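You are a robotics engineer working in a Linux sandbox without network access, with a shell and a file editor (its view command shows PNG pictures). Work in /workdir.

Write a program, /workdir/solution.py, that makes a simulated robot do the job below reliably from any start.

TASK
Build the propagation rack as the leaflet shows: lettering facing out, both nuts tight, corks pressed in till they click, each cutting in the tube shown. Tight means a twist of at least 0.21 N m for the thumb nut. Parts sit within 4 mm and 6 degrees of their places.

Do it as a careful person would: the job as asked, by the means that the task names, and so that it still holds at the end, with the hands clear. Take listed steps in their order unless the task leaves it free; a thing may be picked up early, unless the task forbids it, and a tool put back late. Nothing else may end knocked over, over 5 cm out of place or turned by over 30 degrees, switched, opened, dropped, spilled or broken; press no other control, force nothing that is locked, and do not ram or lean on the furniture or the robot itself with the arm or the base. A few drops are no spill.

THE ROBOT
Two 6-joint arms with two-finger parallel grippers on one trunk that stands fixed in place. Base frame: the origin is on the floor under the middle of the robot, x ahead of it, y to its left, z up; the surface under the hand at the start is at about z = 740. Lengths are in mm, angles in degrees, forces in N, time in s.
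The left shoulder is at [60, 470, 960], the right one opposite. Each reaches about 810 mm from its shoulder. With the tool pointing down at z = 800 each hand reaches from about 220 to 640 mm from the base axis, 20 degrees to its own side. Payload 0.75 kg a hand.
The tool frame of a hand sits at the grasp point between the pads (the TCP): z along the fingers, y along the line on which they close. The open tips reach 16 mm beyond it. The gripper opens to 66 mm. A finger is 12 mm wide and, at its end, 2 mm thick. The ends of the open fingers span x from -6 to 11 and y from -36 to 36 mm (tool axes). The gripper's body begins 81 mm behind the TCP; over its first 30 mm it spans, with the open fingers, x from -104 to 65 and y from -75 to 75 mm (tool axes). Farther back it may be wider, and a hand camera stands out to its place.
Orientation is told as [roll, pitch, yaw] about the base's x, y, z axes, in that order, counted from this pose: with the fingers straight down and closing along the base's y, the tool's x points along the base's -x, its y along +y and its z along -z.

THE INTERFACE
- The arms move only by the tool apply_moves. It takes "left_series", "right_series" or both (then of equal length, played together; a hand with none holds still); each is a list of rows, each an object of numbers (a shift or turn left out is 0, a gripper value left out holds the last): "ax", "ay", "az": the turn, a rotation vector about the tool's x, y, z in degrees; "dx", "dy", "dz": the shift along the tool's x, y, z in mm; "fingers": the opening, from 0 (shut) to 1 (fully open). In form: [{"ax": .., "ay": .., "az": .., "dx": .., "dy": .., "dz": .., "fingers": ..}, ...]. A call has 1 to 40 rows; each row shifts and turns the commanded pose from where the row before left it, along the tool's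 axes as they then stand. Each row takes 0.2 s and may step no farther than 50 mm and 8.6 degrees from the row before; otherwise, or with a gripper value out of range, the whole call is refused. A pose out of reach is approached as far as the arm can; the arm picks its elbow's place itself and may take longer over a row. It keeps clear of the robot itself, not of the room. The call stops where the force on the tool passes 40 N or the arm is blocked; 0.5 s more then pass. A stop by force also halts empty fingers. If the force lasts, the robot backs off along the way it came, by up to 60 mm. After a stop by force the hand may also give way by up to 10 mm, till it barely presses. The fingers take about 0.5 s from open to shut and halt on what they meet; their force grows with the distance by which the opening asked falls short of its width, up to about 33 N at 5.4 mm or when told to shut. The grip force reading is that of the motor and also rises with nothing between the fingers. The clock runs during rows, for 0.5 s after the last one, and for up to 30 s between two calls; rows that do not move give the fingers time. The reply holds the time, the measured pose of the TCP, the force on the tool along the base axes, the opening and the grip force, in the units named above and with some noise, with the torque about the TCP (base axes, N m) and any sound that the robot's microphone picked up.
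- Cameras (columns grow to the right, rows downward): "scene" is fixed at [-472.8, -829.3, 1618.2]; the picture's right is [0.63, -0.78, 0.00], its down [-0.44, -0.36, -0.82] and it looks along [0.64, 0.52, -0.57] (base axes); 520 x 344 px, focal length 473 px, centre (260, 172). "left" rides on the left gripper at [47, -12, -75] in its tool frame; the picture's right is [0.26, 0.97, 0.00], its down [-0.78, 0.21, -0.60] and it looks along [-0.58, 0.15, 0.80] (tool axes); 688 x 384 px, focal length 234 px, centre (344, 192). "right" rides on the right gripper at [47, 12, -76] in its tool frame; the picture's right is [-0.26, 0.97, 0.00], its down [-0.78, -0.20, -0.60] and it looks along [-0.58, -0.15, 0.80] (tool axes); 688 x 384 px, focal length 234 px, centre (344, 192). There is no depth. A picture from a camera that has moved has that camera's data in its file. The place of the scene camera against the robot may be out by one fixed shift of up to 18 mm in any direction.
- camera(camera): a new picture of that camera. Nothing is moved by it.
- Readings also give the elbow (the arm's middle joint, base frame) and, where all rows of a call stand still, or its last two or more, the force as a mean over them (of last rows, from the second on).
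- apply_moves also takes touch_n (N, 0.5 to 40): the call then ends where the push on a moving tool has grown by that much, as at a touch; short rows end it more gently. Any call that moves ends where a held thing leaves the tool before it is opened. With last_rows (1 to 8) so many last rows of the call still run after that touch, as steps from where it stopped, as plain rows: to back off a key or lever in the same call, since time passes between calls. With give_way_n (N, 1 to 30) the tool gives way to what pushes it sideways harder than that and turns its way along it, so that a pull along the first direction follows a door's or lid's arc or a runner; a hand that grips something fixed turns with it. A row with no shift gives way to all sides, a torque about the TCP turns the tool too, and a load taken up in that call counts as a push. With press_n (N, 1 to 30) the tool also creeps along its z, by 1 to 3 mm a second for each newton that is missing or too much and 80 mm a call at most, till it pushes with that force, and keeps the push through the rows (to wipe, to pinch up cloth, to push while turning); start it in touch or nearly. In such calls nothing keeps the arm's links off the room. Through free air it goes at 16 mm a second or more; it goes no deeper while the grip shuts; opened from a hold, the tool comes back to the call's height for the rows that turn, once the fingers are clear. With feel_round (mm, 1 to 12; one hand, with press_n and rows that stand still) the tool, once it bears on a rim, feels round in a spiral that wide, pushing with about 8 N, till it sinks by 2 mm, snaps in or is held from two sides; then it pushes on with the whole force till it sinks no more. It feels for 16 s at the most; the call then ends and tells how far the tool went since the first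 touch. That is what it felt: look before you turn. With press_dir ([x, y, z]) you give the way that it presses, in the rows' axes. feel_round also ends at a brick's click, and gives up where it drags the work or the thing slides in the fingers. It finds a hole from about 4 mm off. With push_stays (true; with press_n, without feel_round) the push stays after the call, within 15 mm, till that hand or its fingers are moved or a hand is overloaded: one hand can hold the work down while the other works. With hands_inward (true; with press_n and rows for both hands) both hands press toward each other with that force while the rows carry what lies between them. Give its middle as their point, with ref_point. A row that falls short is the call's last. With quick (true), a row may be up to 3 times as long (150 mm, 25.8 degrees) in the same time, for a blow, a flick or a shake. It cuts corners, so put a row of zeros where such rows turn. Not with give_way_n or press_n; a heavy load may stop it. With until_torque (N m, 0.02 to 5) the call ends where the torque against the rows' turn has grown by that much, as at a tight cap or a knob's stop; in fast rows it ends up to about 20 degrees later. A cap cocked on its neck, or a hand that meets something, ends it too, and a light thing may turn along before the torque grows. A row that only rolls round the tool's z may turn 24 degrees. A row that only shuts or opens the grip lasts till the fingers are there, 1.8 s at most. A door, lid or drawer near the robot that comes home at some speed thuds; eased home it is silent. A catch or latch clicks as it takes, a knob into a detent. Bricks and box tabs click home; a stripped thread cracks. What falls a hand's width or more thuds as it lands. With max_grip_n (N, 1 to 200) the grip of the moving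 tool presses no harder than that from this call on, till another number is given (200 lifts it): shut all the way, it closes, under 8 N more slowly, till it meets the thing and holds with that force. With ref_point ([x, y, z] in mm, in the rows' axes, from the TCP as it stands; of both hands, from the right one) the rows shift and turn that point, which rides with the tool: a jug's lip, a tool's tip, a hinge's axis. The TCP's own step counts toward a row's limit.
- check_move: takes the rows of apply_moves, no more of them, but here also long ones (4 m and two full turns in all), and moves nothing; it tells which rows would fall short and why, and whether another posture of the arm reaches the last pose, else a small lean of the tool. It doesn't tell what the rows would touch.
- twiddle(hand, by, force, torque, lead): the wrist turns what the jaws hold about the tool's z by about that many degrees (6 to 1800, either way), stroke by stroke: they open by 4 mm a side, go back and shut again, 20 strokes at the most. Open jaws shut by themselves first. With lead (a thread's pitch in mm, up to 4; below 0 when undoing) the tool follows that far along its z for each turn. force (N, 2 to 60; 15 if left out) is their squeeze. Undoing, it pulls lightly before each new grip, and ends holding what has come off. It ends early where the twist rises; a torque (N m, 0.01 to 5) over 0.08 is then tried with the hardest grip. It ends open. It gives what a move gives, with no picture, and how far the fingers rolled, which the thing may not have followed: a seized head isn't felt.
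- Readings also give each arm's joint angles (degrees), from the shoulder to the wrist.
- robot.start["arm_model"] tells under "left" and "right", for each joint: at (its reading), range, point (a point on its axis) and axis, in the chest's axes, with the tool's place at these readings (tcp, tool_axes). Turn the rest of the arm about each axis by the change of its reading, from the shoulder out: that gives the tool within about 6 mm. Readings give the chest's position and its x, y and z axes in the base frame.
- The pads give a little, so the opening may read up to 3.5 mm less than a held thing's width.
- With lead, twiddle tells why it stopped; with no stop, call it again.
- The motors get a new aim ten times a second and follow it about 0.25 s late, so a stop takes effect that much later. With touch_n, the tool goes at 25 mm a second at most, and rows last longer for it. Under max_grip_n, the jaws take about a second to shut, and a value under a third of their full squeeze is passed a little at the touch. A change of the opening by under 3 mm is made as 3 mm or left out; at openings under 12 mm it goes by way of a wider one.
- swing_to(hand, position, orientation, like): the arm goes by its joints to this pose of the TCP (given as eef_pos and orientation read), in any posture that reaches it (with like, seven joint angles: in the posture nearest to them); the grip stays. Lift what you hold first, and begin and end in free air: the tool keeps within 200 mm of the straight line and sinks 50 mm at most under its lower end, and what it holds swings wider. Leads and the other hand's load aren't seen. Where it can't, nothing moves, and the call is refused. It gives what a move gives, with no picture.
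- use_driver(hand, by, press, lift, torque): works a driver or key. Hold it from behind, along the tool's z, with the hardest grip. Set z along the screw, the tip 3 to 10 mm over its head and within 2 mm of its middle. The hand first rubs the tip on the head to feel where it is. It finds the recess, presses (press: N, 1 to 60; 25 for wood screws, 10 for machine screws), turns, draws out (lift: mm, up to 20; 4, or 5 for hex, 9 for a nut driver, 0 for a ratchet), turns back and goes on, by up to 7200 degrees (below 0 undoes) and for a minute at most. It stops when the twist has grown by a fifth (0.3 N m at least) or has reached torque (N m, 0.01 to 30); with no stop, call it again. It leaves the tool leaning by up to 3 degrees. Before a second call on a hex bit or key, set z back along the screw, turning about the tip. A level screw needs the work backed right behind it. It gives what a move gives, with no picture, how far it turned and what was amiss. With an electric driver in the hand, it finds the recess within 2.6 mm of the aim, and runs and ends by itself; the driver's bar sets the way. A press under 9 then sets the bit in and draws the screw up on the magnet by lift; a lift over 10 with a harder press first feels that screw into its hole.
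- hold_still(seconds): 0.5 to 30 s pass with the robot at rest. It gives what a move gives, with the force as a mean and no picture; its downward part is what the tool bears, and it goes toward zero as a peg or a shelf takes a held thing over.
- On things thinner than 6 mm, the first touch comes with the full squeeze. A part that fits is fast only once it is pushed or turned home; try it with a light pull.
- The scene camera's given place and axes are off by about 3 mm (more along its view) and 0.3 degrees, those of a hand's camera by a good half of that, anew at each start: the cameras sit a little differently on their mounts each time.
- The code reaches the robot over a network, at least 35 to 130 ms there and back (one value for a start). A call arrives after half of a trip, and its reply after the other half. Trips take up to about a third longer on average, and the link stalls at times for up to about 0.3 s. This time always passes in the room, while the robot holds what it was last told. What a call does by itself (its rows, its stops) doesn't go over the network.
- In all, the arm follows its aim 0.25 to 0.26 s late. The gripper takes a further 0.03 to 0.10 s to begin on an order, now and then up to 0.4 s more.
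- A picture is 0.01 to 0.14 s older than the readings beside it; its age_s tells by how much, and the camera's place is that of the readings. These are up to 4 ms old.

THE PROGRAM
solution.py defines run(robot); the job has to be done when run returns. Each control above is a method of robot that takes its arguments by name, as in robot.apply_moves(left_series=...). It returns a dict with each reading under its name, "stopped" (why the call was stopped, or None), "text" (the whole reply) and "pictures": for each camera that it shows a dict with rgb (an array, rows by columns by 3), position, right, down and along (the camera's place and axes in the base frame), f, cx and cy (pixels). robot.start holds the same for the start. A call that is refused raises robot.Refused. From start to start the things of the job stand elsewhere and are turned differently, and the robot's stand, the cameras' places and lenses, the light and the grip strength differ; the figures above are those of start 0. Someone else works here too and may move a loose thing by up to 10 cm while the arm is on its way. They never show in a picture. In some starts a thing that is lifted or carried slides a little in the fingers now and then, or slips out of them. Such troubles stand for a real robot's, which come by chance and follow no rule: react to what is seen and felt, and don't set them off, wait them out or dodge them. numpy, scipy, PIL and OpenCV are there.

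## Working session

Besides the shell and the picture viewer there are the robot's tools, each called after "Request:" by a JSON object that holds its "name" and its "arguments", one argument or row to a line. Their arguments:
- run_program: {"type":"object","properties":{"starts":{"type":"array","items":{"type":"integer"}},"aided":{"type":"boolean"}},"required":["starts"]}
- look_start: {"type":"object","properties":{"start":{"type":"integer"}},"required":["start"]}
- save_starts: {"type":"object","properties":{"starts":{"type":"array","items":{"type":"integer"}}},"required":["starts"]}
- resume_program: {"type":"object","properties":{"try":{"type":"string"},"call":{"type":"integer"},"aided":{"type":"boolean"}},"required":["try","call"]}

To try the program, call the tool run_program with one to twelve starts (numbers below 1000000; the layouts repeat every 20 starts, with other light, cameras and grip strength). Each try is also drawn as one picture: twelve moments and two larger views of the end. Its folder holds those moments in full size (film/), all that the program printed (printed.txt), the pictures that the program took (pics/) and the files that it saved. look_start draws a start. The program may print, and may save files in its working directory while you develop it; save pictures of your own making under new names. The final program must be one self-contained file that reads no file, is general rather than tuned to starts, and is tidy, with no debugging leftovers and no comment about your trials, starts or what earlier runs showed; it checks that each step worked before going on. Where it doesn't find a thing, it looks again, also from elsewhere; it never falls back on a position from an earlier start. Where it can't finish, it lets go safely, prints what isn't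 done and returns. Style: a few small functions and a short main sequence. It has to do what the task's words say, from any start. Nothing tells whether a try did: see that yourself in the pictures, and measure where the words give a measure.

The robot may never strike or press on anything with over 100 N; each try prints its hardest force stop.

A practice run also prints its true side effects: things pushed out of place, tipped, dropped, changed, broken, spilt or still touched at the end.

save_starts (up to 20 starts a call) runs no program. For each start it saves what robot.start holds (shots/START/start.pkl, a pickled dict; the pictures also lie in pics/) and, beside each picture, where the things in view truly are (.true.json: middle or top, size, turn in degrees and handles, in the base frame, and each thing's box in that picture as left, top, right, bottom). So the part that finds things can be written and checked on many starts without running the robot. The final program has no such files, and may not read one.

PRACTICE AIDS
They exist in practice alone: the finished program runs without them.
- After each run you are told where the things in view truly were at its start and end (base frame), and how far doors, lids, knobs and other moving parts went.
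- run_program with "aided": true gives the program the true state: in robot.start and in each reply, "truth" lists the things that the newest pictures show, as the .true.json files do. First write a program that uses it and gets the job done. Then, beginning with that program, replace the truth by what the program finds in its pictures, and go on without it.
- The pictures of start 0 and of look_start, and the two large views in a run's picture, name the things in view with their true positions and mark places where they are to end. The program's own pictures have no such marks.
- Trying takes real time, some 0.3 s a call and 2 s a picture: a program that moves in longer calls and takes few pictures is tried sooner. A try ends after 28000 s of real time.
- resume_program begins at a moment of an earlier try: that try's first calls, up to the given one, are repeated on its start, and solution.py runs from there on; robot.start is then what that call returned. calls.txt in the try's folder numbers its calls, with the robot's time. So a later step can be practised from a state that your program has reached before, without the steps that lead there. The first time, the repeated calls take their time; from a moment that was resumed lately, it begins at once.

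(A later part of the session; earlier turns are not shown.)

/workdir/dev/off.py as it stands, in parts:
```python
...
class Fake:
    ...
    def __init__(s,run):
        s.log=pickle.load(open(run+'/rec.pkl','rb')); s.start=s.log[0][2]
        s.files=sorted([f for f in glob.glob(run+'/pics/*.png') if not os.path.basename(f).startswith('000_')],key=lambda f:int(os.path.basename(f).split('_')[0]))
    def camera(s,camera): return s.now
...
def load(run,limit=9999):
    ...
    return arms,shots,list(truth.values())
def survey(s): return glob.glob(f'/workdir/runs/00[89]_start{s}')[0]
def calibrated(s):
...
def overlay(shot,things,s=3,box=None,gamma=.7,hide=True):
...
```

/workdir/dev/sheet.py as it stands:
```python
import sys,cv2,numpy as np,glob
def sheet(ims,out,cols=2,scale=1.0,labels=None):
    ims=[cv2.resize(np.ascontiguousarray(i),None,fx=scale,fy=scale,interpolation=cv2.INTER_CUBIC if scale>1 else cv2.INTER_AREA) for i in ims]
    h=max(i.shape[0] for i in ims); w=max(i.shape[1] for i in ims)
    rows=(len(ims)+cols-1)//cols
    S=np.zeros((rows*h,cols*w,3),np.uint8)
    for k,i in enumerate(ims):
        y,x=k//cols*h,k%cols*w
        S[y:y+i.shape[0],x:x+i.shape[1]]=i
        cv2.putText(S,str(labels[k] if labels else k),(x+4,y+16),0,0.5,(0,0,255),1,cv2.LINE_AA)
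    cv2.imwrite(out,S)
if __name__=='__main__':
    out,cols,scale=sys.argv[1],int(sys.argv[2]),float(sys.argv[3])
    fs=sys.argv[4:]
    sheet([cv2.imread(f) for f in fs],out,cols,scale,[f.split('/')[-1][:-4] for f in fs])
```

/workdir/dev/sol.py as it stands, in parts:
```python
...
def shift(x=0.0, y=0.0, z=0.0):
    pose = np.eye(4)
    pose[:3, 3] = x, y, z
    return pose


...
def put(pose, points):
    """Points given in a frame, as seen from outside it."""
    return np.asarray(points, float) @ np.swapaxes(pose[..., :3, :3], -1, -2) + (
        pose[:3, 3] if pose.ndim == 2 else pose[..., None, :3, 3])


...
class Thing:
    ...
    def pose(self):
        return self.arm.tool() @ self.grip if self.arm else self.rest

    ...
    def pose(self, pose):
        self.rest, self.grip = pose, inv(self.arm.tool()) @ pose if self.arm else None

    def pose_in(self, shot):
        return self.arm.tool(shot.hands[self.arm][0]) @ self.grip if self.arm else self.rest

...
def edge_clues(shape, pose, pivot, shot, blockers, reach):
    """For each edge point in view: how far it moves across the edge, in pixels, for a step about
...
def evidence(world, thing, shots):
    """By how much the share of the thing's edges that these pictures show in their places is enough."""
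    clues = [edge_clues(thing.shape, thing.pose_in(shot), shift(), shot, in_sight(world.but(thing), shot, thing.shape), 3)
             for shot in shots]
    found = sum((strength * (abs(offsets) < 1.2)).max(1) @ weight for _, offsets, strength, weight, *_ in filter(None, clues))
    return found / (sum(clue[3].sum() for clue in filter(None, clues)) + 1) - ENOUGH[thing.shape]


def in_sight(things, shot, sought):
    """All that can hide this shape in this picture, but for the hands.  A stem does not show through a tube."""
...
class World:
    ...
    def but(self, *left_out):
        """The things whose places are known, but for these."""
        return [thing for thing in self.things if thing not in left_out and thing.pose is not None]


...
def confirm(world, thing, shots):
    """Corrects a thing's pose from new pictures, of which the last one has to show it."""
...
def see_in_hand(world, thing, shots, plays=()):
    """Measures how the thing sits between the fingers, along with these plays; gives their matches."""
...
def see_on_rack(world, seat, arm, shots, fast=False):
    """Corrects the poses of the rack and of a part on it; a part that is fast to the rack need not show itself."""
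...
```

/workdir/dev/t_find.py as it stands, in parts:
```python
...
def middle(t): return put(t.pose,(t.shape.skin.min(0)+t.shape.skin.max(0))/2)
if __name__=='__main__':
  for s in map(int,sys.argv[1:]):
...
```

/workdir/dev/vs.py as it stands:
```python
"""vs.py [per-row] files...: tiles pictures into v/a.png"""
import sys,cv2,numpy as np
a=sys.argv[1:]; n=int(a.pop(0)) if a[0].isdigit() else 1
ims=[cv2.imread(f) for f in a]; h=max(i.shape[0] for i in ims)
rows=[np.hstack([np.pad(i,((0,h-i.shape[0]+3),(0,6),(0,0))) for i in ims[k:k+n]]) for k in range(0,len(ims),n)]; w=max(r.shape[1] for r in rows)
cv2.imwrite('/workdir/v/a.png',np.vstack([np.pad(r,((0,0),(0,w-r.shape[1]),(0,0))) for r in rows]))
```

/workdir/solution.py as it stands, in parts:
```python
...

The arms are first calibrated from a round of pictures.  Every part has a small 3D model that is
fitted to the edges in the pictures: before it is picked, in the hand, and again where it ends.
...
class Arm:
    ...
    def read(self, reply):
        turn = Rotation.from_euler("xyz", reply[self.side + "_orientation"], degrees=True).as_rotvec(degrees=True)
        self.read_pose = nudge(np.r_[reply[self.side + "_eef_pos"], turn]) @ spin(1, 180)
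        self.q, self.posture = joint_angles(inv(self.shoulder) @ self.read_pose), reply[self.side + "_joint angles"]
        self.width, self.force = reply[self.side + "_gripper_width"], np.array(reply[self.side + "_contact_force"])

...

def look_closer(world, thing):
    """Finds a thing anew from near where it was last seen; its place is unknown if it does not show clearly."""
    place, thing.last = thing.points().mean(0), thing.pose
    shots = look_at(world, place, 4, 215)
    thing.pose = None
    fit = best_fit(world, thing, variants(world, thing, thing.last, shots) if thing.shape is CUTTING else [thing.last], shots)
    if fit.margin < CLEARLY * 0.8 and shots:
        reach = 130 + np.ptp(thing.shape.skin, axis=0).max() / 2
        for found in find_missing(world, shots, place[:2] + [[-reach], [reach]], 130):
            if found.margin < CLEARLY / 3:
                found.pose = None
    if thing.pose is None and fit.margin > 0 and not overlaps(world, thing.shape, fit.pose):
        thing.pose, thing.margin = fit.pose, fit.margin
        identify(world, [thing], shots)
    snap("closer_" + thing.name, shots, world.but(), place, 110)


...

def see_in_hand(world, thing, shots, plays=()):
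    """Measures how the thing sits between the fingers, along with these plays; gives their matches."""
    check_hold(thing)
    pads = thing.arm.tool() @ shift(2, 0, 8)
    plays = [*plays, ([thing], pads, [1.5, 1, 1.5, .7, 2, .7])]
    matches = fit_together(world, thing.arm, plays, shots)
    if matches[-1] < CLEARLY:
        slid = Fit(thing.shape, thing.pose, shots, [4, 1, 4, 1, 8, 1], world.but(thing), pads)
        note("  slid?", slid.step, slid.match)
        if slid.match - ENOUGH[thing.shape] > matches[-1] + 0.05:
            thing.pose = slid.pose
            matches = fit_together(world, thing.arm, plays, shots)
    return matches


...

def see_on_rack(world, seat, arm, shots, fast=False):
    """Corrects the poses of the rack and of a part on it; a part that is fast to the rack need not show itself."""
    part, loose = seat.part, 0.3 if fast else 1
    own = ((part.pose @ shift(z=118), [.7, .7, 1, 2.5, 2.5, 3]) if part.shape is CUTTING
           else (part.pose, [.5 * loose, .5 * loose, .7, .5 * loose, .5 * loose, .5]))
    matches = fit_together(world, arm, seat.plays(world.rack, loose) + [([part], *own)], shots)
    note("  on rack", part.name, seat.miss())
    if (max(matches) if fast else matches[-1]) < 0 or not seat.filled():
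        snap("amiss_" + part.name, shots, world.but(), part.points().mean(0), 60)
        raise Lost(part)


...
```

```bash
cd /workdir; cat > dev/replay.py <<'E'
"""replay.py RUN... : re-runs a run's own solution against its recorded replies and dumps the cases met on the way."""
import sys,os,glob,pickle,io,types,cv2,numpy as np,time
def make_pickler(mod,f,files):
    shapes={id(v):k for k,v in vars(mod).items() if isinstance(v,mod.Shape)}
    class P(pickle.Pickler):
        def persistent_id(s,o):
            if id(o) in shapes: return ('shape',shapes[id(o)])
            if isinstance(o,type) and o.__module__==mod.__name__: return ('class',o.__name__)
            if isinstance(o,(Robot,mod.Recorder)): return ('robot',)
            if isinstance(o,np.ndarray) and id(o) in files: return ('pic',files[id(o)][0])
        def reducer_override(s,o):
            if isinstance(o,(mod.Shot,mod.Arm,mod.World,mod.Thing,mod.Seat)):
                d=dict(o.__dict__)
                if 'maps' in d: d['maps']={}
                return (blank,(type(o).__name__,),d)
            return NotImplemented
    return P(f)
def blank(name):
    import sol
    return object.__new__(getattr(sol,name))
def case(f):
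    import sol
    class U(pickle.Unpickler):
        def persistent_load(s,p):
            return getattr(sol,p[1]) if p[0] in('shape','class') else None if p[0]=='robot' else cv2.imread(p[1])[:,:,::-1].copy()
        def find_class(s,m,n): return blank if n=='blank' else super().find_class(m,n)
    return U(open(f,'rb')).load()
class Robot:
    class Refused(Exception): pass
    def __init__(s,run,files):
        s.log=pickle.load(open(run+'/rec.pkl','rb')); s.start=s.log[0][2]; s.i=0; s.n=0; s.reg=files; s.off=0
        s.files=sorted([f for f in glob.glob(run+'/pics/*.png') if not os.path.basename(f).startswith('000_')],key=lambda f:int(os.path.basename(f).split('_')[0]))
    def __getattr__(s,name):
        def call(**k):
            s.i+=1; n,k0,r=s.log[s.i]
            if n!=name: raise SystemExit('diverged at %d: %s %s'%(s.i,n,name))
            if isinstance(r,str): raise s.Refused(r)
            if name=='camera':
                r=dict(r); r['pictures']={c:dict(p) for c,p in r['pictures'].items()}
                a=r['pictures'][k['camera']]['rgb']=cv2.imread(s.files[s.n])[:,:,::-1].copy(); s.reg[id(a)]=(s.files[s.n],a); s.n+=1
                while len(s.reg)>90: s.reg.pop(next(iter(s.reg)))
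            return r
        return call
if __name__=='__main__':
    run='/workdir/runs/'+sys.argv[1]; out='/workdir/cases/'+sys.argv[1]; os.makedirs(out,exist_ok=True); os.chdir(out)
    mod=types.ModuleType('solx'); sys.modules['solx']=mod; exec(compile(open(run+'/solution.py').read(),'solx','exec'),vars(mod))
    files={}; R=Robot(run,files); mod.snap=lambda *a:None; mod.keep=lambda *a:''; mod.note=lambda *a:None
    def hook(name):
        f=getattr(mod,name)
        def g(*a,**k):
            fr=sys._getframe(1); t=[x for x in a if isinstance(x,(mod.Thing,mod.Seat))][0]; t=getattr(t,'part',t)
            with open('%04d_%s_%s_%s.pkl'%(R.i,name,fr.f_code.co_name,t.name.replace(' ','-')),'wb') as o: make_pickler(mod,o,files).dump((a,k,fr.f_locals.get('seat')))
            return f(*a,**k)
        setattr(mod,name,g)
    for n in('see_in_hand','see_on_rack','confirm'): hook(n)
    f0=mod.look_at
    def look_at(*a):
        sh=f0(*a); fr=sys._getframe(1)
        if fr.f_code.co_name=='look_closer':
            with open('%04d_closer_%s.pkl'%(R.i,fr.f_locals['thing'].name.replace(' ','-')),'wb') as o: make_pickler(mod,o,files).dump(((a[0],fr.f_locals['thing'],sh),{},None))
        return sh
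    mod.look_at=look_at
    t=time.time(); mod.run(R); os.remove('rec.pkl'); print(sys.argv[1],R.i,len(R.log)-1,round(time.time()-t),open('out.txt').read()[-200:])
E
export OMP_NUM_THREADS=1 OPENBLAS_NUM_THREADS=1; python3 dev/replay.py 036_start214; ls -la cases/036_start214; df -h /workdir | tail -1
```

```text
Stopped, as the upright is nowhere to be seen. Not done: upright, upright, rail, thumb nut, thumb nut, tube, tube, tube, tube, cork, cork, cork, cork, green cutting, pink cutting, white cutting, purple cutting.
036_start214 363 363 39 cpu 38.3 calls 363

total 516
drwxr-xr-x 2 agent agent  4096 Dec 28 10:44 .
drwxr-xr-x 3 agent agent  4096 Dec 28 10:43 ..
-rw-r--r-- 1 agent agent 97921 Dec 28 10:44 0090_closer_green-cutting.pkl
-rw-r--r-- 1 agent agent 53336 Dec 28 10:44 0099_confirm_take_name-plate.pkl
-rw-r--r-- 1 agent agent 53676 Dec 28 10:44 0113_see_in_hand_line_up_name-plate.pkl
-rw-r--r-- 1 agent agent 53619 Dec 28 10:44 0133_see_on_rack_install_name-plate.pkl
-rw-r--r-- 1 agent agent 53360 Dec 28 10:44 0142_confirm_take_upright.pkl
-rw-r--r-- 1 agent agent 31170 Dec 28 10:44 0153_see_in_hand_put_down_upright.pkl
-rw-r--r-- 1 agent agent 53539 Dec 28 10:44 0169_confirm_take_upright.pkl
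-rw-r--r-- 1 agent agent 98278 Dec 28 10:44 0190_closer_upright.pkl
-rw-r--r-- 1 agent agent    19 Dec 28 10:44 out.txt
/dev/vda        252G  4.8G   77G   6% /
```

```bash
cd /workdir; export OMP_NUM_THREADS=1 OPENBLAS_NUM_THREADS=1; ls runs | grep 036_ | grep -v 214 | timeout 570 xargs -P2 -n1 python3 dev/replay.py 2>&1 | grep "^036" | cut -c1-60; ls cases/*/* | wc -l
```

```text
036_start201 1684 1684 84 cpu 82.3 calls 1684
036_start202 1639 1639 90 cpu 88.2 calls 1639
036_start204 1661 1661 93 REFUSED swing_to it found no way t
036_start205 1713 1713 122 cpu 120.1 calls 1713
036_start211 1716 1716 110 REFUSED swing_to it found no way 
036_start208 2020 2020 152 cpu 149.4 calls 2020
036_start215 1757 1757 106 REFUSED swing_to it found no way 
036_start213 1738 1738 119 cpu 116.2 calls 1738
036_start216 1650 1650 91 cpu 89.6 calls 1650
036_start217 1739 1739 100 cpu 98.0 calls 1739
1005
```

```bash
cd /workdir; ls runs/036_start213/snap | sed -n 54,62p;  python3 dev/vs.py 2 runs/036_start213/snap/05[6-8]* runs/036_start217/snap/06[3-5]* runs/036_start217/snap/01[4-5]* runs/036_start204/snap/01[5-6]* runs/036_start215/snap/00[6-7]*
```

```text
054_seated_pink_cutting.png
055_take_white_cutting.png
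056_closer_white_cutting.png
057_take_white_cutting.png
058_take_white_cutting.png
059_up_white_cutting.png
060_amiss_white_cutting.png
061_closer_white_cutting.png
062_take_purple_cutting.png
```

View /workdir/v/a.png

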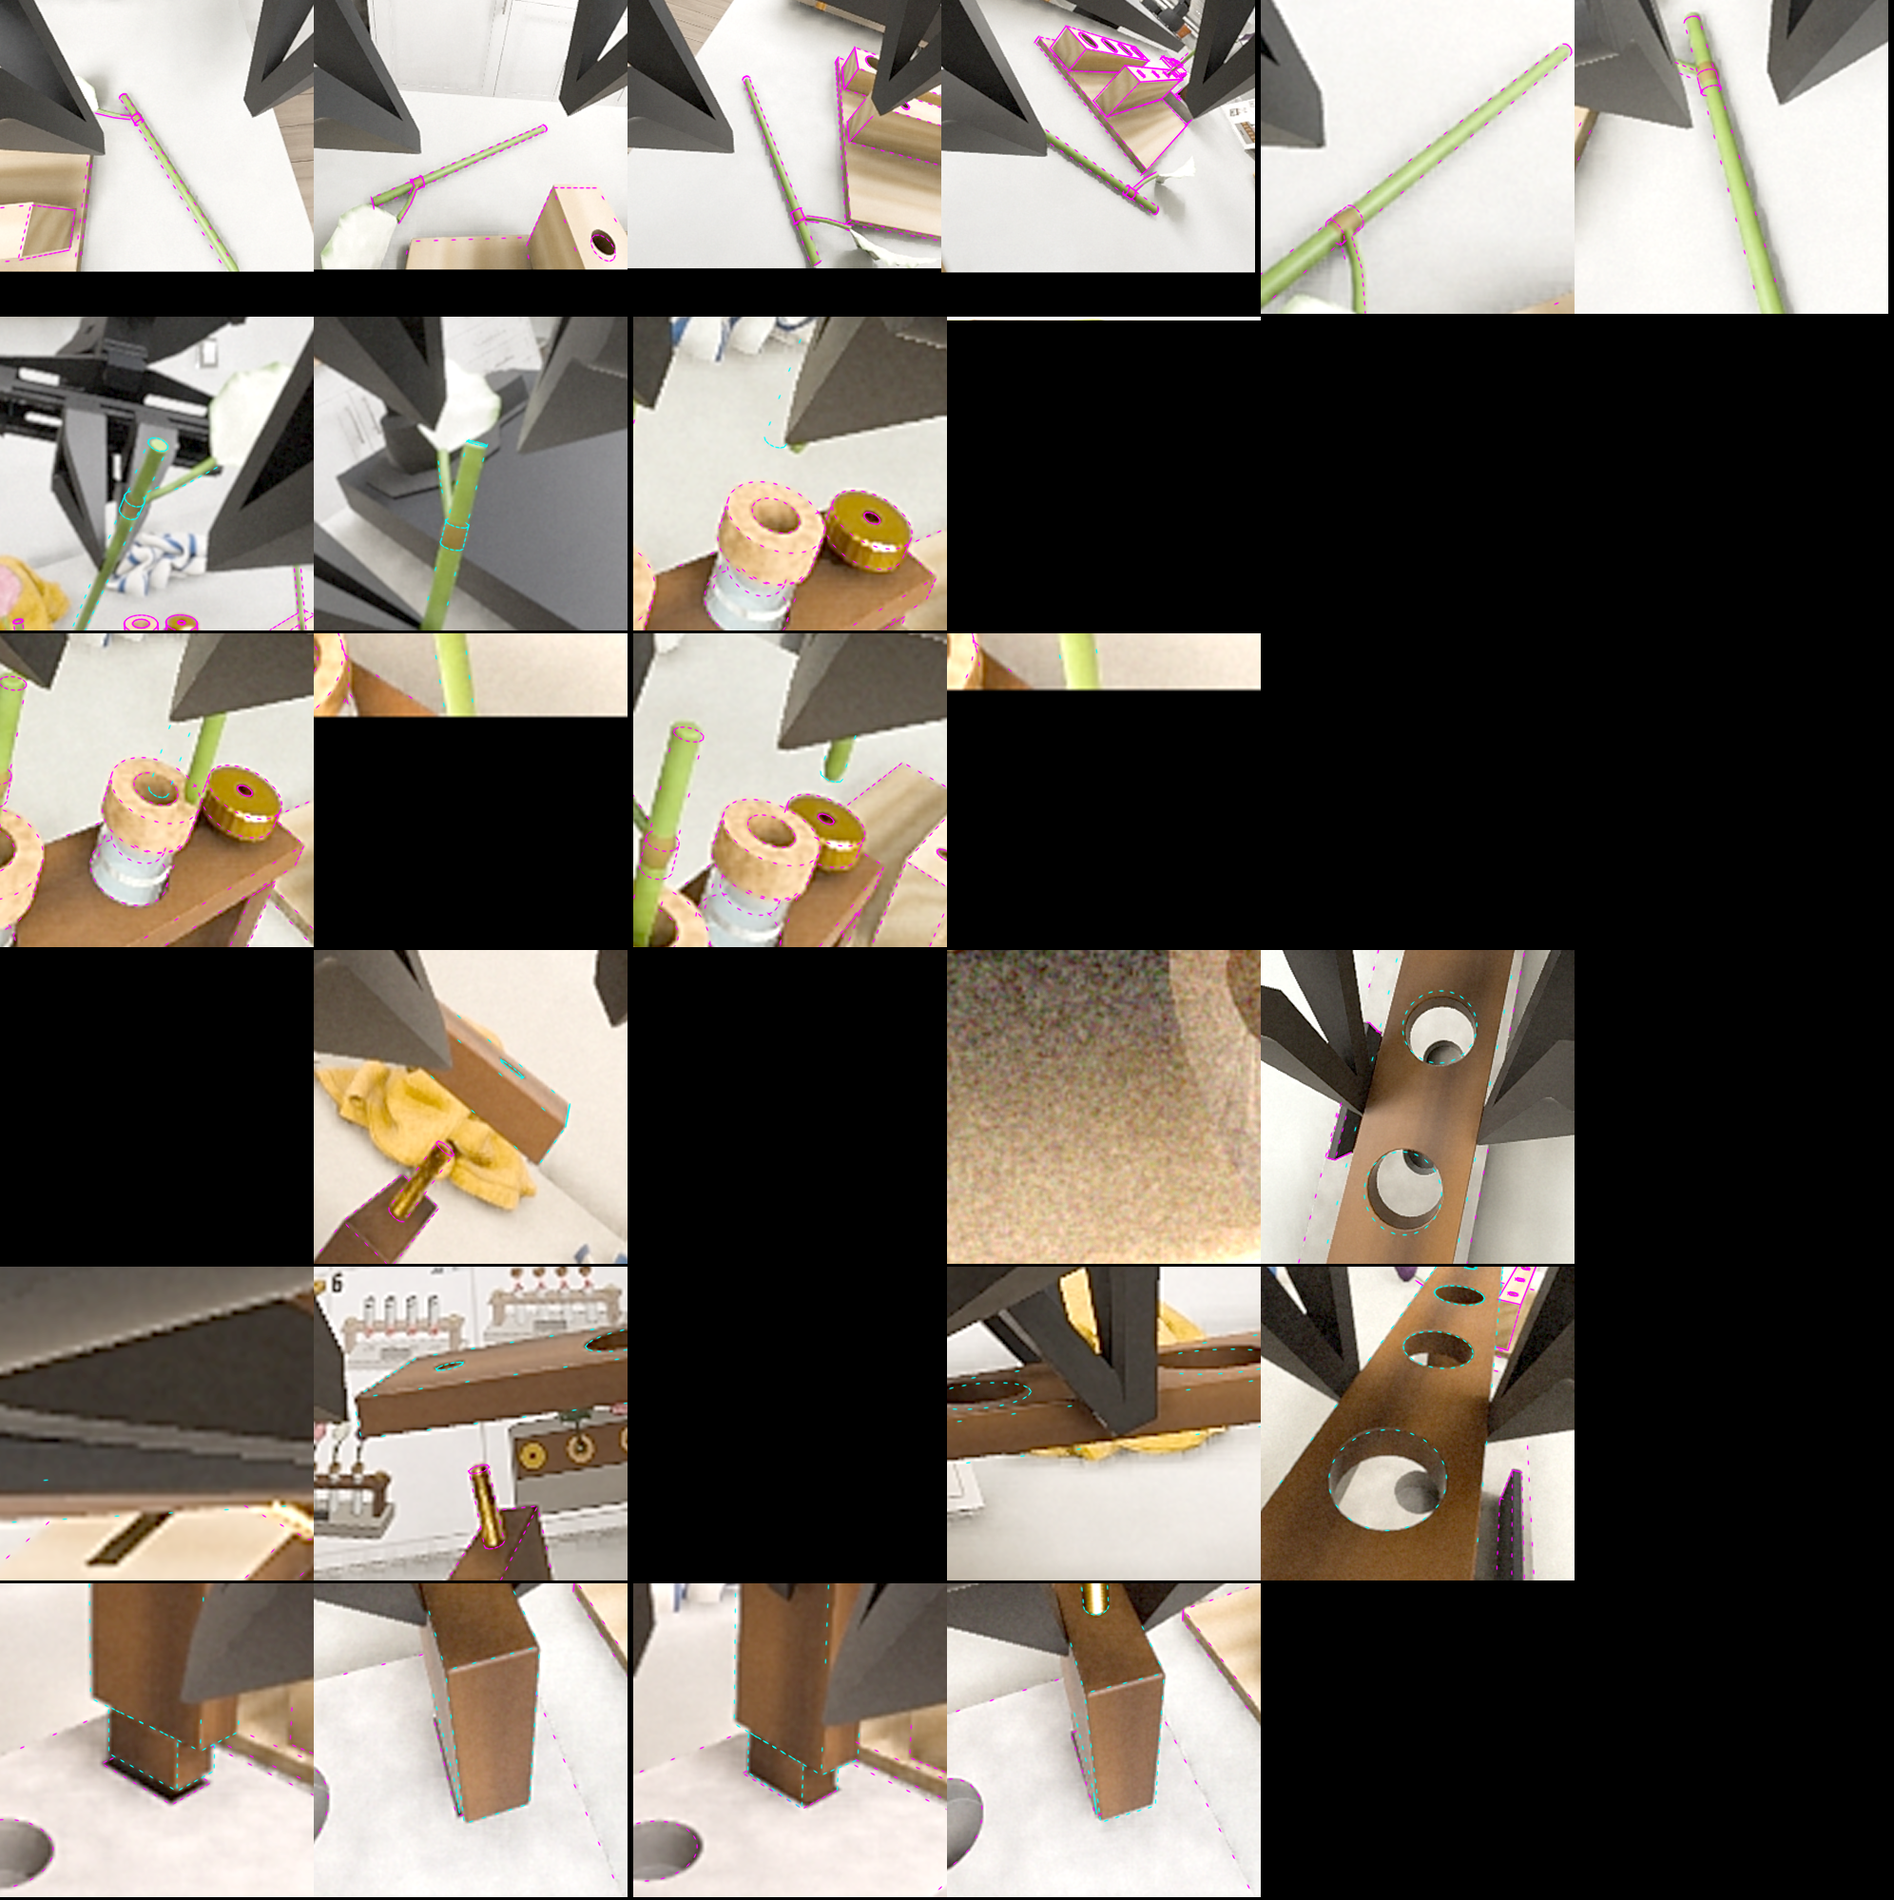

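```bash
cd /workdir; export OMP_NUM_THREADS=1 OPENBLAS_NUM_THREADS=1; timeout 300 python3 dev/replay.py 036_start219 | tail -2 | cut -c1-50; cat > dev/t_line.py <<'E'
from off import *
from replay import case
import collections
def one(f):
    (W,part,shots,plays),_,seat=case(f)
    before=part.pose.copy(); m=see_in_hand(W,part,shots,plays)
    def ev(t,s):
        c=edge_clues(t.shape,t.pose_in(s),shift(),s,in_sight(W.but(t),s,t.shape),3)
        return (evidence(W,t,[s]),c[3].sum() if c else 0)
    tip=[0,0,part.shape.skin[:,2].min()]
    return f[15:].replace('see_in_hand_line_up_',''),np.array(m),[ev(part,s) for s in shots],norm(put(before,tip)-put(part.pose,tip)),[s.hands[s.arm][1] for s in shots[:-1]]
if __name__=='__main__':
    from multiprocessing import Pool
    fs=sorted(glob.glob('/workdir/cases/%s/*line_up_%s*'%(sys.argv[1],sys.argv[2])))
    for f,m,e,d,w in Pool(2).map(one,fs): print(f,m,' '.join('%.2f/%d'%x for x in e),'moved %.1f'%d,np.round(w))
E
cd dev; python3 t_line.py '036*' '*cutting'
```

```text
036_start219 1135 1135 65 cpu 64.8 calls 1135

036_start201/1480_green-cutting.pkl [0.49 0.4  0.34 0.31] 0.36/11 0.29/52 moved 1.5 [20.]
036_start201/1538_pink-cutting.pkl [0.3  0.33 0.34 0.26] -0.32/1 0.28/59 moved 5.0 [20.]
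036_start201/1596_white-cutting.pkl [0.36 0.36 0.41 0.43] 0.51/62 0.36/70 moved 2.3 [20.]
036_start201/1649_purple-cutting.pkl [0.36 0.3  0.38 0.38] 0.42/42 0.35/69 moved 1.7 [20.]
036_start202/1412_green-cutting.pkl [0.17 0.3  0.34 0.27] 0.33/62 0.09/23 moved 0.9 [19.]
036_start202/1473_pink-cutting.pkl [0.2  0.3  0.38 0.46] 0.59/34 0.25/24 moved 3.3 [19.]
036_start202/1531_white-cutting.pkl [0.18 0.33 0.37 0.26] 0.36/67 0.10/44 moved 2.1 [19.]
036_start202/1603_purple-cutting.pkl [0.16 0.28 0.23 0.12] 0.31/12 0.04/40 moved 2.6 [19.]
036_start204/1430_green-cutting.pkl [0.2  0.34 0.35 0.27] -0.07/4 0.32/19 moved 3.5 [19.]
036_start204/1487_pink-cutting.pkl [0.31 0.36 0.38 0.07] 0.26/8 0.03/47 moved 2.3 [19.]
036_start204/1539_white-cutting.pkl [0.45 0.37 0.33 0.31] 0.48/8 0.26/50 moved 1.2 [19.]
036_start204/1611_purple-cutting.pkl [0.31 0.32 0.32 0.26] 0.38/57 0.07/41 moved 1.8 [21.]
036_start205/1383_green-cutting.pkl [0.25 0.34 0.39 0.16] 0.22/56 0.09/54 moved 1.5 [19.]
036_start205/1436_pink-cutting.pkl [0.09 0.42 0.43 0.26] 0.54/20 0.12/49 moved 6.3 [19.]
036_start205/1488_white-cutting.pkl [0.21 0.35 0.41 0.29] 0.48/30 0.19/62 moved 3.6 [19.]
036_start205/1542_purple-cutting.pkl [0.23 0.38 0.38 0.32] -0.36/3 0.36/52 moved 15.6 [19.]
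036_start208/1380_green-cutting.pkl [0.18 0.23 0.31 0.29] -0.34/11 0.40/66 moved 20.2 [19.]
036_start208/1559_green-cutting.pkl [-0.02  0.29  0.32  0.32] -0.35/5 0.38/67 moved 12.6 [20.]
036_start208/1754_green-cutting.pkl [0.29 0.37 0.34 0.4 ] 0.37/10 0.38/18 moved 3.3 [20.]
036_start208/1841_pink-cutting.pkl [0.12 0.35 0.37 0.22] 0.28/7 0.20/57 moved 2.7 [20.]
036_start208/1913_white-cutting.pkl [0.03 0.42 0.31 0.11] 0.19/38 0.03/48 moved 1.3 [20.]
036_start208/1985_purple-cutting.pkl [0.11 0.31 0.35 0.25] 0.18/7 0.26/20 moved 3.5 [20.]
036_start211/1421_purple-cutting.pkl [0.09 0.32 0.34 0.29] -0.13/5 0.32/74 moved 6.3 [20.]
036_start211/1466_purple-cutting.pkl [0.09 0.36 0.35 0.2 ] 0.26/4 0.19/67 moved 2.6 [20.]
036_start211/1523_white-cutting.pkl [0.15 0.16 0.37 0.19] 0.38/29 0.11/71 moved 1.9 [20.]
036_start211/1578_pink-cutting.pkl [-0.11  0.19  0.39  0.33] 0.49/79 0.17/78 moved 37.8 [20.]
036_start211/1625_pink-cutting.pkl [-0.24  0.08  0.35  0.23] 0.30/73 0.14/61 moved 2.0 [21.]
036_start211/1682_green-cutting.pkl [0.21 0.16 0.23 0.08] 0.10/4 0.07/54 moved 1.2 [21.]
036_start213/1479_green-cutting.pkl [0.16 0.27 0.34 0.18] 0.33/43 0.06/59 moved 3.0 [19.]
036_start213/1533_pink-cutting.pkl [0.17 0.24 0.31 0.3 ] 0.51/14 0.23/60 moved 6.8 [19.]
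036_start213/1639_white-cutting.pkl [-0.11  0.42  0.33  0.13] 0.50/8 0.03/39 moved 1.2 [20.]
036_start213/1708_purple-cutting.pkl [0.23 0.37 0.33 0.26] 0.37/10 0.23/64 moved 4.9 [20.]
036_start215/1550_green-cutting.pkl [0.25 0.29 0.32 0.41] 0.38/17 0.40/20 moved 1.9 [19.]
036_start215/1606_pink-cutting.pkl [0.45 0.32 0.3  0.19] 0.51/8 0.14/58 moved 10.9 [19.]
036_start215/1667_white-cutting.pkl [0.27 0.36 0.32 0.24] 0.24/3 0.22/55 moved 1.5 [19.]
036_start215/1722_purple-cutting.pkl [0.04 0.32 0.32 0.31] 0.48/62 0.12/61 moved 1.1 [19.]
036_start216/1455_green-cutting.pkl [0.09 0.3  0.33 0.27] 0.44/15 0.21/58 moved 1.8 [44.]
036_start216/1509_pink-cutting.pkl [0.23 0.35 0.34 0.3 ] 0.53/29 0.16/54 moved 1.7 [44.]
036_start216/1563_white-cutting.pkl [0.13 0.39 0.38 0.35] 0.48/68 0.21/70 moved 2.0 [44.]
036_start216/1617_purple-cutting.pkl [0.12 0.34 0.36 0.34] 0.49/55 0.20/66 moved 2.3 [44.]
036_start217/1487_green-cutting.pkl [-0.16  0.26  0.32  0.2 ] 0.37/3 0.13/18 moved 2.5 [20.]
036_start217/1541_pink-cutting.pkl [0.19 0.33 0.32 0.37] 0.50/6 0.30/22 moved 8.3 [20.]
036_start217/1598_white-cutting.pkl [0.16 0.28 0.31 0.27] 0.45/56 0.05/49 moved 1.3 [20.]
036_start217/1675_purple-cutting.pkl [0.16 0.38 0.36 0.22] 0.07/25 0.27/62 moved 6.6 [20.]
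036_start217/1707_purple-cutting.pkl [0.1  0.35 0.34 0.31] 0.49/13 0.25/53 moved 10.2 [20.]
```

```bash
cd /workdir/dev; export OMP_NUM_THREADS=1 OPENBLAS_NUM_THREADS=1; for p in name upright rail thumb; do python3 t_line.py '036*' $p; done | sed 's/036_start//; s/.pkl//'
```

```text
201/0114_name-plate [0.46 0.55] 0.59/53 0.47/36 moved 0.7 [66.]
202/0114_name-plate [0.43 0.45] 0.44/72 0.45/38 moved 1.5 [66.]
204/0132_name-plate [0.39 0.42] 0.45/55 0.38/65 moved 1.0 [66.]
205/0100_name-plate [0.5  0.48] 0.43/69 0.51/65 moved 1.0 [66.]
208/0141_name-plate [0.42 0.31] 0.39/57 0.20/56 moved 2.3 [66.]
208/0173_name-plate [0.42 0.27] 0.50/45 0.05/49 moved 2.5 [66.]
208/0205_name-plate [0.42 0.31] 0.49/54 0.11/53 moved 2.7 [66.]
211/0133_name-plate [0.47 0.47] 0.52/64 0.34/29 moved 1.4 [19.]
213/0114_name-plate [0.49 0.33] 0.35/67 0.28/36 moved 4.3 [66.]
214/0113_name-plate [0.34 0.41] 0.39/52 0.42/58 moved 2.4 [66.]
215/0100_name-plate [0.45 0.5 ] 0.54/73 0.39/35 moved 2.2 [66.]
216/0100_name-plate [0.44 0.54] 0.62/60 0.37/33 moved 2.0 [66.]
217/0114_name-plate [0.44 0.5 ] 0.54/66 0.45/57 moved 1.0 [66.]
219/0100_name-plate [0.46 0.35] 0.41/72 0.22/39 moved 0.6 [66.]
201/0184_upright [0.34 0.41] 0.41/82 0.40/148 moved 0.9 [30.]
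201/0226_upright [0.37 0.44] 0.48/81 0.42/150 moved 1.3 [58.]
202/0154_upright [0.34 0.29] 0.29/110 moved 0.7 []
202/0212_upright [0.5  0.37] 0.40/65 0.36/127 moved 0.9 [66.]
204/0203_upright [0.37 0.42] 0.42/71 0.42/148 moved 2.8 [30.]
204/0276_upright [0.34 0.4 ] 0.43/72 0.38/103 moved 0.7 [58.]
205/0169_upright [0.37 0.41] 0.46/109 0.37/147 moved 1.4 [58.]
205/0211_upright [0.42 0.37] 0.33/106 0.39/136 moved 0.3 [58.]
208/0287_upright [0.32 0.34] 0.31/99 0.36/140 moved 2.3 [58.]
208/0329_upright [0.29 0.32] 0.34/110 0.30/137 moved 1.6 [58.]
211/0204_upright [0.3  0.43] 0.47/73 0.40/140 moved 1.7 [58.]
211/0245_upright [0.29 0.42] 0.41/98 0.42/147 moved 0.5 [58.]
213/0196_upright [0.39 0.41] 0.37/90 0.43/144 moved 1.0 [58.]
213/0258_upright [0.39 0.42] 0.40/67 0.43/66 moved 3.5 [58.]
215/0198_upright [0.43 0.37] 0.42/79 0.33/108 moved 13.5 [30.]
215/0270_upright [0.45 0.4 ] 0.50/85 0.31/108 moved 1.0 [30.]
215/0360_upright [0.46 0.36] 0.40/110 0.32/124 moved 1.2 [58.]
216/0170_upright [0.37 0.41] 0.39/95 0.41/141 moved 1.1 [58.]
216/0213_upright [0.45 0.37] 0.45/106 0.30/126 moved 1.4 [58.]
217/0183_upright [0.49 0.43] 0.51/50 0.39/127 moved 0.9 [30.]
217/0253_upright [0.37 0.44] 0.43/94 0.44/133 moved 1.4 [30.]
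219/0209_upright [0.42 0.24] 0.26/60 0.22/93 moved 1.4 [30.]
219/0269_upright [0.39 0.34] 0.38/107 0.31/127 moved 2.7 [58.]
201/0274_rail [0.41 0.43 0.47 0.37] 0.30/163 0.44/62 0.41/155 moved 0.4 [58. 58.]
202/0282_rail [0.21 0.36 0.29 0.36] 0.39/162 0.40/72 0.30/127 moved 1.1 [66. 66.]
204/0321_rail [0.44 0.47 0.45 0.31] 0.27/154 0.31/178 0.36/140 moved 0.3 [58. 58.]
204/0388_rail [0.4  0.53 0.53 0.38] 0.49/34 0.36/53 0.35/140 moved 0.1 [58. 58.]
205/0256_rail [0.34 0.32 0.48 0.34] 0.26/148 0.36/150 0.39/157 moved 1.0 [58. 58.]
208/0377_rail [0.18 0.31 0.39 0.37] 0.39/66 0.24/39 0.39/157 moved 0.8 [58. 58.]
211/0293_rail [0.45 0.49 0.44 0.41] 0.55/67 0.39/59 0.33/140 moved 1.0 [58. 58.]
213/0324_rail [0.3  0.42 0.28 0.38] 0.30/81 0.38/87 0.40/156 moved 1.5 [58. 58.]
215/0409_rail [0.23 0.49 0.44 0.34] 0.35/87 0.32/69 0.35/133 moved 5.9 [58. 58.]
216/0257_rail [0.31 0.42 0.49 0.34] 0.26/187 0.42/79 0.39/157 moved 0.5 [30. 30.]
217/0310_rail [0.48 0.46 0.45 0.37] 0.43/34 0.40/29 0.33/124 moved 0.9 [30. 30.]
217/0350_rail [0.21 0.48 0.49 0.31] 0.22/174 0.40/91 0.35/132 moved 5.0 [30. 30.]
219/0315_rail [0.39 0.27 0.39 0.39] 0.49/69 0.37/164 0.34/155 moved 4.9 [58. 58.]
201/0324_thumb-nut [0.1  0.21 0.14 0.26] 0.19/48 0.31/49 moved 0.4 [58.]
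201/0626_thumb-nut [0.15 0.36 0.42 0.34] 0.31/31 0.35/54 moved 0.8 [44.]
202/0327_thumb-nut [0.47 0.37 0.31 0.35] 0.32/10 0.34/52 moved 0.6 [58.]
202/0684_thumb-nut [0.4  0.35 0.35 0.26] 0.34/45 0.18/59 moved 0.8 [58.]
204/0431_thumb-nut [0.43 0.3  0.46 0.24] 0.16/43 0.29/53 moved 2.0 [58.]
204/0652_thumb-nut [0.35 0.3  0.44 0.24] 0.09/38 0.34/54 moved 0.9 [44.]
205/0301_thumb-nut [0.41 0.34 0.28 0.19] -0.04/33 0.34/50 moved 0.9 [58.]
205/0554_thumb-nut [0.2  0.37 0.49 0.35] 0.37/17 0.33/56 moved 0.7 [66.]
208/0422_thumb-nut [0.28 0.34 0.45 0.34] 0.35/44 0.32/55 moved 0.7 [58.]
208/0664_thumb-nut [0.12 0.31 0.3  0.17] 0.04/43 0.28/50 moved 0.8 [44.]
211/0341_thumb-nut [0.37 0.33 0.22 0.38] 0.35/36 0.38/53 moved 1.4 [58.]
211/0709_thumb-nut [0.38 0.35 0.51 0.34] 0.33/22 0.33/50 moved 1.0 [44.]
213/0368_thumb-nut [0.1  0.27 0.23 0.27] 0.28/31 0.25/45 moved 2.5 [58.]
213/0592_thumb-nut [0.23 0.31 0.3  0.3 ] 0.38/26 0.25/56 moved 1.7 [44.]
215/0458_thumb-nut [0.28 0.33 0.35 0.27] 0.24/32 0.27/56 moved 0.6 [58.]
215/0776_thumb-nut [-0.06  0.36  0.43  0.29] 0.16/38 0.37/55 moved 0.8 [44.]
216/0305_thumb-nut [0.45 0.35 0.31 0.35] 0.44/38 0.28/55 moved 1.5 [58.]
216/0749_thumb-nut [0.24 0.42 0.35 0.31] 0.34/33 0.28/52 moved 0.3 [44.]
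217/0391_thumb-nut [0.29 0.38 0.35 0.4 ] 0.44/29 0.37/52 moved 0.4 [30.]
217/0645_thumb-nut [0.27 0.3  0.41 0.27] 0.28/32 0.25/57 moved 0.8 [44.]
219/0389_thumb-nut [0.16 0.35 0.45 0.33] 0.40/43 0.27/53 moved 0.2 [58.]
219/0724_thumb-nut [0.3  0.31 0.38 0.18] 0.26/22 0.14/54 moved 1.0 [44.]
219/0878_thumb-nut [0.32 0.33 0.45 0.2 ] 0.16/24 0.21/49 moved 1.3 [44.]
219/1023_thumb-nut [0.34 0.32 0.23 0.2 ] 0.23/20 0.18/49 moved 1.3 [44.]
219/1042_thumb-nut [0.27 0.32 0.24 0.2 ] 0.22/27 0.18/49 moved 0.6 [44.]
219/1105_thumb-nut [0.3  0.33 0.22 0.14] 0.17/25 0.11/47 moved 1.2 [44.]
```

```bash
cd /workdir/dev; export OMP_NUM_THREADS=1 OPENBLAS_NUM_THREADS=1; for p in tube cork; do python3 t_line.py '036*' $p; done | sed 's/036_start//; s/.pkl//'
```

```text
201/0974_tube [0.27 0.17 0.48] 0.46/32 0.47/28 moved 1.7 [44.]
201/1027_tube [0.19 0.25 0.41] 0.37/34 0.42/75 moved 1.7 [44.]
201/1080_tube [0.34 0.19 0.44] 0.42/51 0.44/79 moved 1.2 [44.]
201/1134_tube [0.33 0.23 0.46] 0.20/26 0.56/66 moved 2.7 [44.]
202/0906_tube [0.31 0.2  0.43] 0.47/51 0.40/67 moved 1.4 [39.]
202/0959_tube [0.4  0.21 0.32] 0.34/37 0.30/51 moved 0.3 [38.]
202/1011_tube [0.27 0.2  0.43] 0.32/27 0.46/69 moved 0.6 [38.]
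202/1063_tube [ 0.03 -0.04  0.51] 0.40/31 0.55/63 moved 0.8 [38.]
202/1081_tube [ 0.03 -0.    0.49] 0.40/52 0.54/65 moved 0.7 [66.]
202/1101_tube [-0.06 -0.02  0.47] 0.39/53 0.53/66 moved 0.7 [66.]
204/0957_tube [0.08 0.23 0.47] 0.50/23 0.44/61 moved 1.3 [44.]
204/1011_tube [-0.03  0.25  0.44] 0.30/25 0.50/53 moved 1.2 [44.]
204/1063_tube [0.39 0.21 0.38] 0.21/33 0.45/69 moved 2.4 [44.]
204/1115_tube [0.3  0.17 0.39] 0.25/30 0.45/67 moved 2.4 [44.]
205/0907_tube [0.32 0.14 0.52] 0.55/37 0.45/27 moved 1.9 [66.]
205/0960_tube [0.08 0.21 0.14] 0.15/32 0.13/74 moved 1.5 [66.]
205/1022_tube [0.03 0.18 0.48] 0.37/31 0.52/65 moved 2.5 [66.]
205/1074_tube [0.27 0.2  0.38] 0.27/47 0.45/64 moved 1.1 [66.]
208/0889_tube [0.2  0.19 0.26] 0.17/39 0.38/25 moved 7.6 [44.]
208/0942_tube [0.32 0.17 0.4 ] 0.21/22 0.45/75 moved 1.1 [44.]
208/0995_tube [0.13 0.26 0.39] 0.28/53 0.47/63 moved 2.5 [44.]
208/1047_tube [0.14 0.2  0.35] 0.18/49 0.48/59 moved 3.8 [44.]
211/0923_tube [0.17 0.3  0.53] 0.54/46 0.49/40 moved 2.9 [44.]
211/0979_tube [0.28 0.12 0.27] 0.18/52 0.34/68 moved 1.5 [44.]
211/1031_tube [0.21 0.25 0.4 ] 0.39/23 0.39/73 moved 0.7 [44.]
211/1086_tube [0.17 0.21 0.33] 0.21/49 0.40/77 moved 1.3 [44.]
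213/0994_tube [0.22 0.19 0.42] 0.41/36 0.42/76 moved 1.2 [44.]
213/1048_tube [0.11 0.24 0.34] 0.31/21 0.35/74 moved 3.0 [44.]
213/1112_tube [0.22 0.21 0.45] 0.28/39 0.56/59 moved 2.8 [44.]
213/1164_tube [0.24 0.21 0.42] 0.28/49 0.51/64 moved 1.3 [44.]
215/1023_tube [0.32 0.26 0.36] 0.35/23 0.35/52 moved 0.8 [44.]
215/1074_tube [0.29 0.2  0.39] 0.28/20 0.42/67 moved 1.8 [44.]
215/1141_tube [0.29 0.24 0.35] 0.27/35 0.38/71 moved 2.5 [44.]
215/1192_tube [0.21 0.17 0.39] 0.17/51 0.53/77 moved 1.7 [44.]
216/0960_tube [0.36 0.26 0.4 ] 0.36/30 0.41/67 moved 1.5 [44.]
216/1013_tube [0.28 0.27 0.45] 0.29/37 0.52/76 moved 2.1 [44.]
216/1066_tube [0.22 0.25 0.41] 0.34/45 0.45/64 moved 0.8 [44.]
216/1118_tube [0.19 0.25 0.43] 0.20/35 0.54/63 moved 2.2 [44.]
217/0959_tube [-0.01  0.08  0.44] 0.46/55 0.42/68 moved 1.2 [44.]
217/0972_tube [0.37 0.28 0.48] 0.44/45 0.50/68 moved 1.7 [66.]
217/1025_tube [0.38 0.22 0.29] 0.27/52 0.29/51 moved 3.3 [66.]
217/1082_tube [0.27 0.24 0.26] 0.14/51 0.34/66 moved 1.0 [66.]
217/1153_tube [0.3  0.14 0.35] 0.25/51 0.42/68 moved 0.6 [66.]
201/1188_cork [ 0.3   0.03  0.33 -0.02] -0.10/16 -0.01/76 moved 0.6 [44.]
201/1250_cork [0.03 0.27 0.36 0.26] 0.41/56 0.15/83 moved 0.3 [19.]
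201/1331_cork [0.12 0.3  0.56 0.09] 0.08/54 0.10/82 moved 0.9 [19.]
201/1398_cork [0.15 0.31 0.62 0.  ] -0.09/63 0.07/78 moved 0.3 [19.]
202/1153_cork [0.15 0.22 0.37 0.2 ] 0.22/46 0.18/84 moved 0.6 [39.]
202/1215_cork [0.05 0.26 0.47 0.11] 0.01/46 0.16/79 moved 0.8 [19.]
202/1282_cork [0.18 0.26 0.38 0.2 ] 0.12/39 0.24/55 moved 1.0 [19.]
202/1346_cork [0.27 0.24 0.51 0.24] 0.05/28 0.30/82 moved 0.5 [19.]
204/1168_cork [0.04 0.23 0.48 0.12] 0.23/56 0.04/82 moved 0.4 [39.]
204/1229_cork [ 0.14  0.29  0.51 -0.01] 0.03/65 -0.04/84 moved 0.7 [19.]
204/1300_cork [0.13 0.25 0.57 0.04] 0.06/44 0.01/77 moved 0.2 [19.]
204/1365_cork [0.04 0.29 0.31 0.19] 0.19/23 0.18/58 moved 0.6 [19.]
205/1129_cork [0.28 0.13 0.57 0.26] 0.09/22 0.31/66 moved 1.7 [66.]
205/1192_cork [0.25 0.31 0.53 0.09] 0.09/35 0.08/82 moved 0.4 [19.]
205/1254_cork [0.19 0.3  0.21 0.16] 0.05/13 0.18/52 moved 2.2 [18.]
205/1315_cork [0.19 0.34 0.24 0.25] 0.44/24 0.16/61 moved 1.4 [19.]
208/1100_cork [-0.    0.26  0.28  0.24] 0.46/65 0.05/79 moved 1.1 [39.]
208/1159_cork [0.11 0.24 0.42 0.15] 0.26/61 0.06/81 moved 1.1 [19.]
208/1221_cork [0.23 0.21 0.5  0.09] 0.07/67 0.10/77 moved 2.0 [18.]
208/1289_cork [0.02 0.32 0.5  0.17] 0.27/27 0.11/55 moved 0.8 [19.]
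208/1322_cork [0.04 0.26 0.16 0.29] 0.41/28 0.21/55 moved 0.7 [19.]
211/1139_cork [-0.06  0.23  0.4   0.1 ] 0.04/25 0.12/51 moved 1.9 [44.]
211/1204_cork [-0.12  0.26  0.37  0.27] 0.30/48 0.25/82 moved 0.6 [19.]
211/1274_cork [0.11 0.2  0.52 0.13] 0.18/55 0.10/85 moved 0.4 [19.]
211/1339_cork [0.11 0.3  0.44 0.1 ] 0.23/54 0.01/85 moved 0.4 [20.]
213/1219_cork [0.08 0.19 0.39 0.11] 0.07/24 0.12/52 moved 2.2 [44.]
213/1278_cork [0.28 0.22 0.34 0.3 ] 0.49/61 0.15/81 moved 1.7 [19.]
213/1344_cork [0.22 0.34 0.48 0.09] 0.11/27 0.06/51 moved 1.4 [19.]
213/1408_cork [0.24 0.28 0.13 0.25] 0.24/17 0.24/55 moved 1.8 [19.]
215/1291_cork [0.2  0.24 0.39 0.22] 0.21/23 0.22/77 moved 1.4 [44.]
215/1351_cork [0.17 0.25 0.42 0.06] 0.12/49 0.03/88 moved 0.3 [19.]
215/1421_cork [ 0.14  0.18  0.52 -0.05] 0.00/52 -0.10/80 moved 0.7 [18.]
215/1485_cork [0.1  0.3  0.56 0.03] -0.10/45 0.11/76 moved 0.4 [18.]
216/1171_cork [-0.02  0.13  0.42  0.24] 0.30/17 0.22/84 moved 1.0 [44.]
216/1260_cork [0.21 0.3  0.43 0.09] 0.14/37 0.05/69 moved 0.5 [44.]
216/1318_cork [-0.01  0.22  0.33  0.17] 0.20/63 0.15/81 moved 0.8 [18.]
216/1384_cork [0.24 0.21 0.4  0.01] -0.07/37 0.04/80 moved 1.1 [18.]
217/1205_cork [0.15 0.25 0.38 0.19] 0.19/56 0.18/79 moved 0.7 [39.]
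217/1278_cork [ 0.18  0.26  0.38 -0.02] -0.18/30 0.03/81 moved 0.4 [19.]
217/1340_cork [0.32 0.25 0.52 0.05] -0.05/42 0.10/79 moved 0.6 [19.]
217/1404_cork [0.2  0.27 0.39 0.1 ] -0.11/9 0.12/81 moved 0.2 [19.]
```

```bash
cd /workdir/dev; export OMP_NUM_THREADS=1 OPENBLAS_NUM_THREADS=1; cat > t_v.py <<'E'
from off import *
from replay import case
rows=[]
for f in sys.argv[1:]:
    f=glob.glob('/workdir/cases/'+f+'*')[0]; a,k,seat=case(f); W=a[0]
    if 'see_in_hand' in f: shots=a[2]; print(see_in_hand(*a))
    elif 'confirm' in f:
        shots=a[2]
        try: confirm(*a)
        except Trouble as e: print(e)
    elif 'see_on_rack' in f:
        shots=a[3]
        try: see_on_rack(*a)
        except Trouble as e: print(e)
    else: shots=a[2]
    rows.append(np.hstack([overlay(s,W.but(),1.4)[::-1,::-1] for s in shots[-2:]]))
cv2.imwrite('/workdir/v/a.png',np.vstack(rows))
E
ls ../cases/036_start213 | grep rail; python3 t_v.py 036_start202/1063 036_start217/0959 036_start213/028
```

```text
0286_confirm_take_rail.pkl
0299_closer_rail.pkl
0307_confirm_take_rail.pkl
0324_see_in_hand_line_up_rail.pkl
0345_see_on_rack_install_rail.pkl
[np.float64(0.03324026459947754), np.float64(-0.036284923106228884), np.float64(0.5092930999014168)]
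[np.float64(-0.009897519234414065), np.float64(0.08179626497548759), np.float64(0.4443194532391289)]
the rail is not where it was
```

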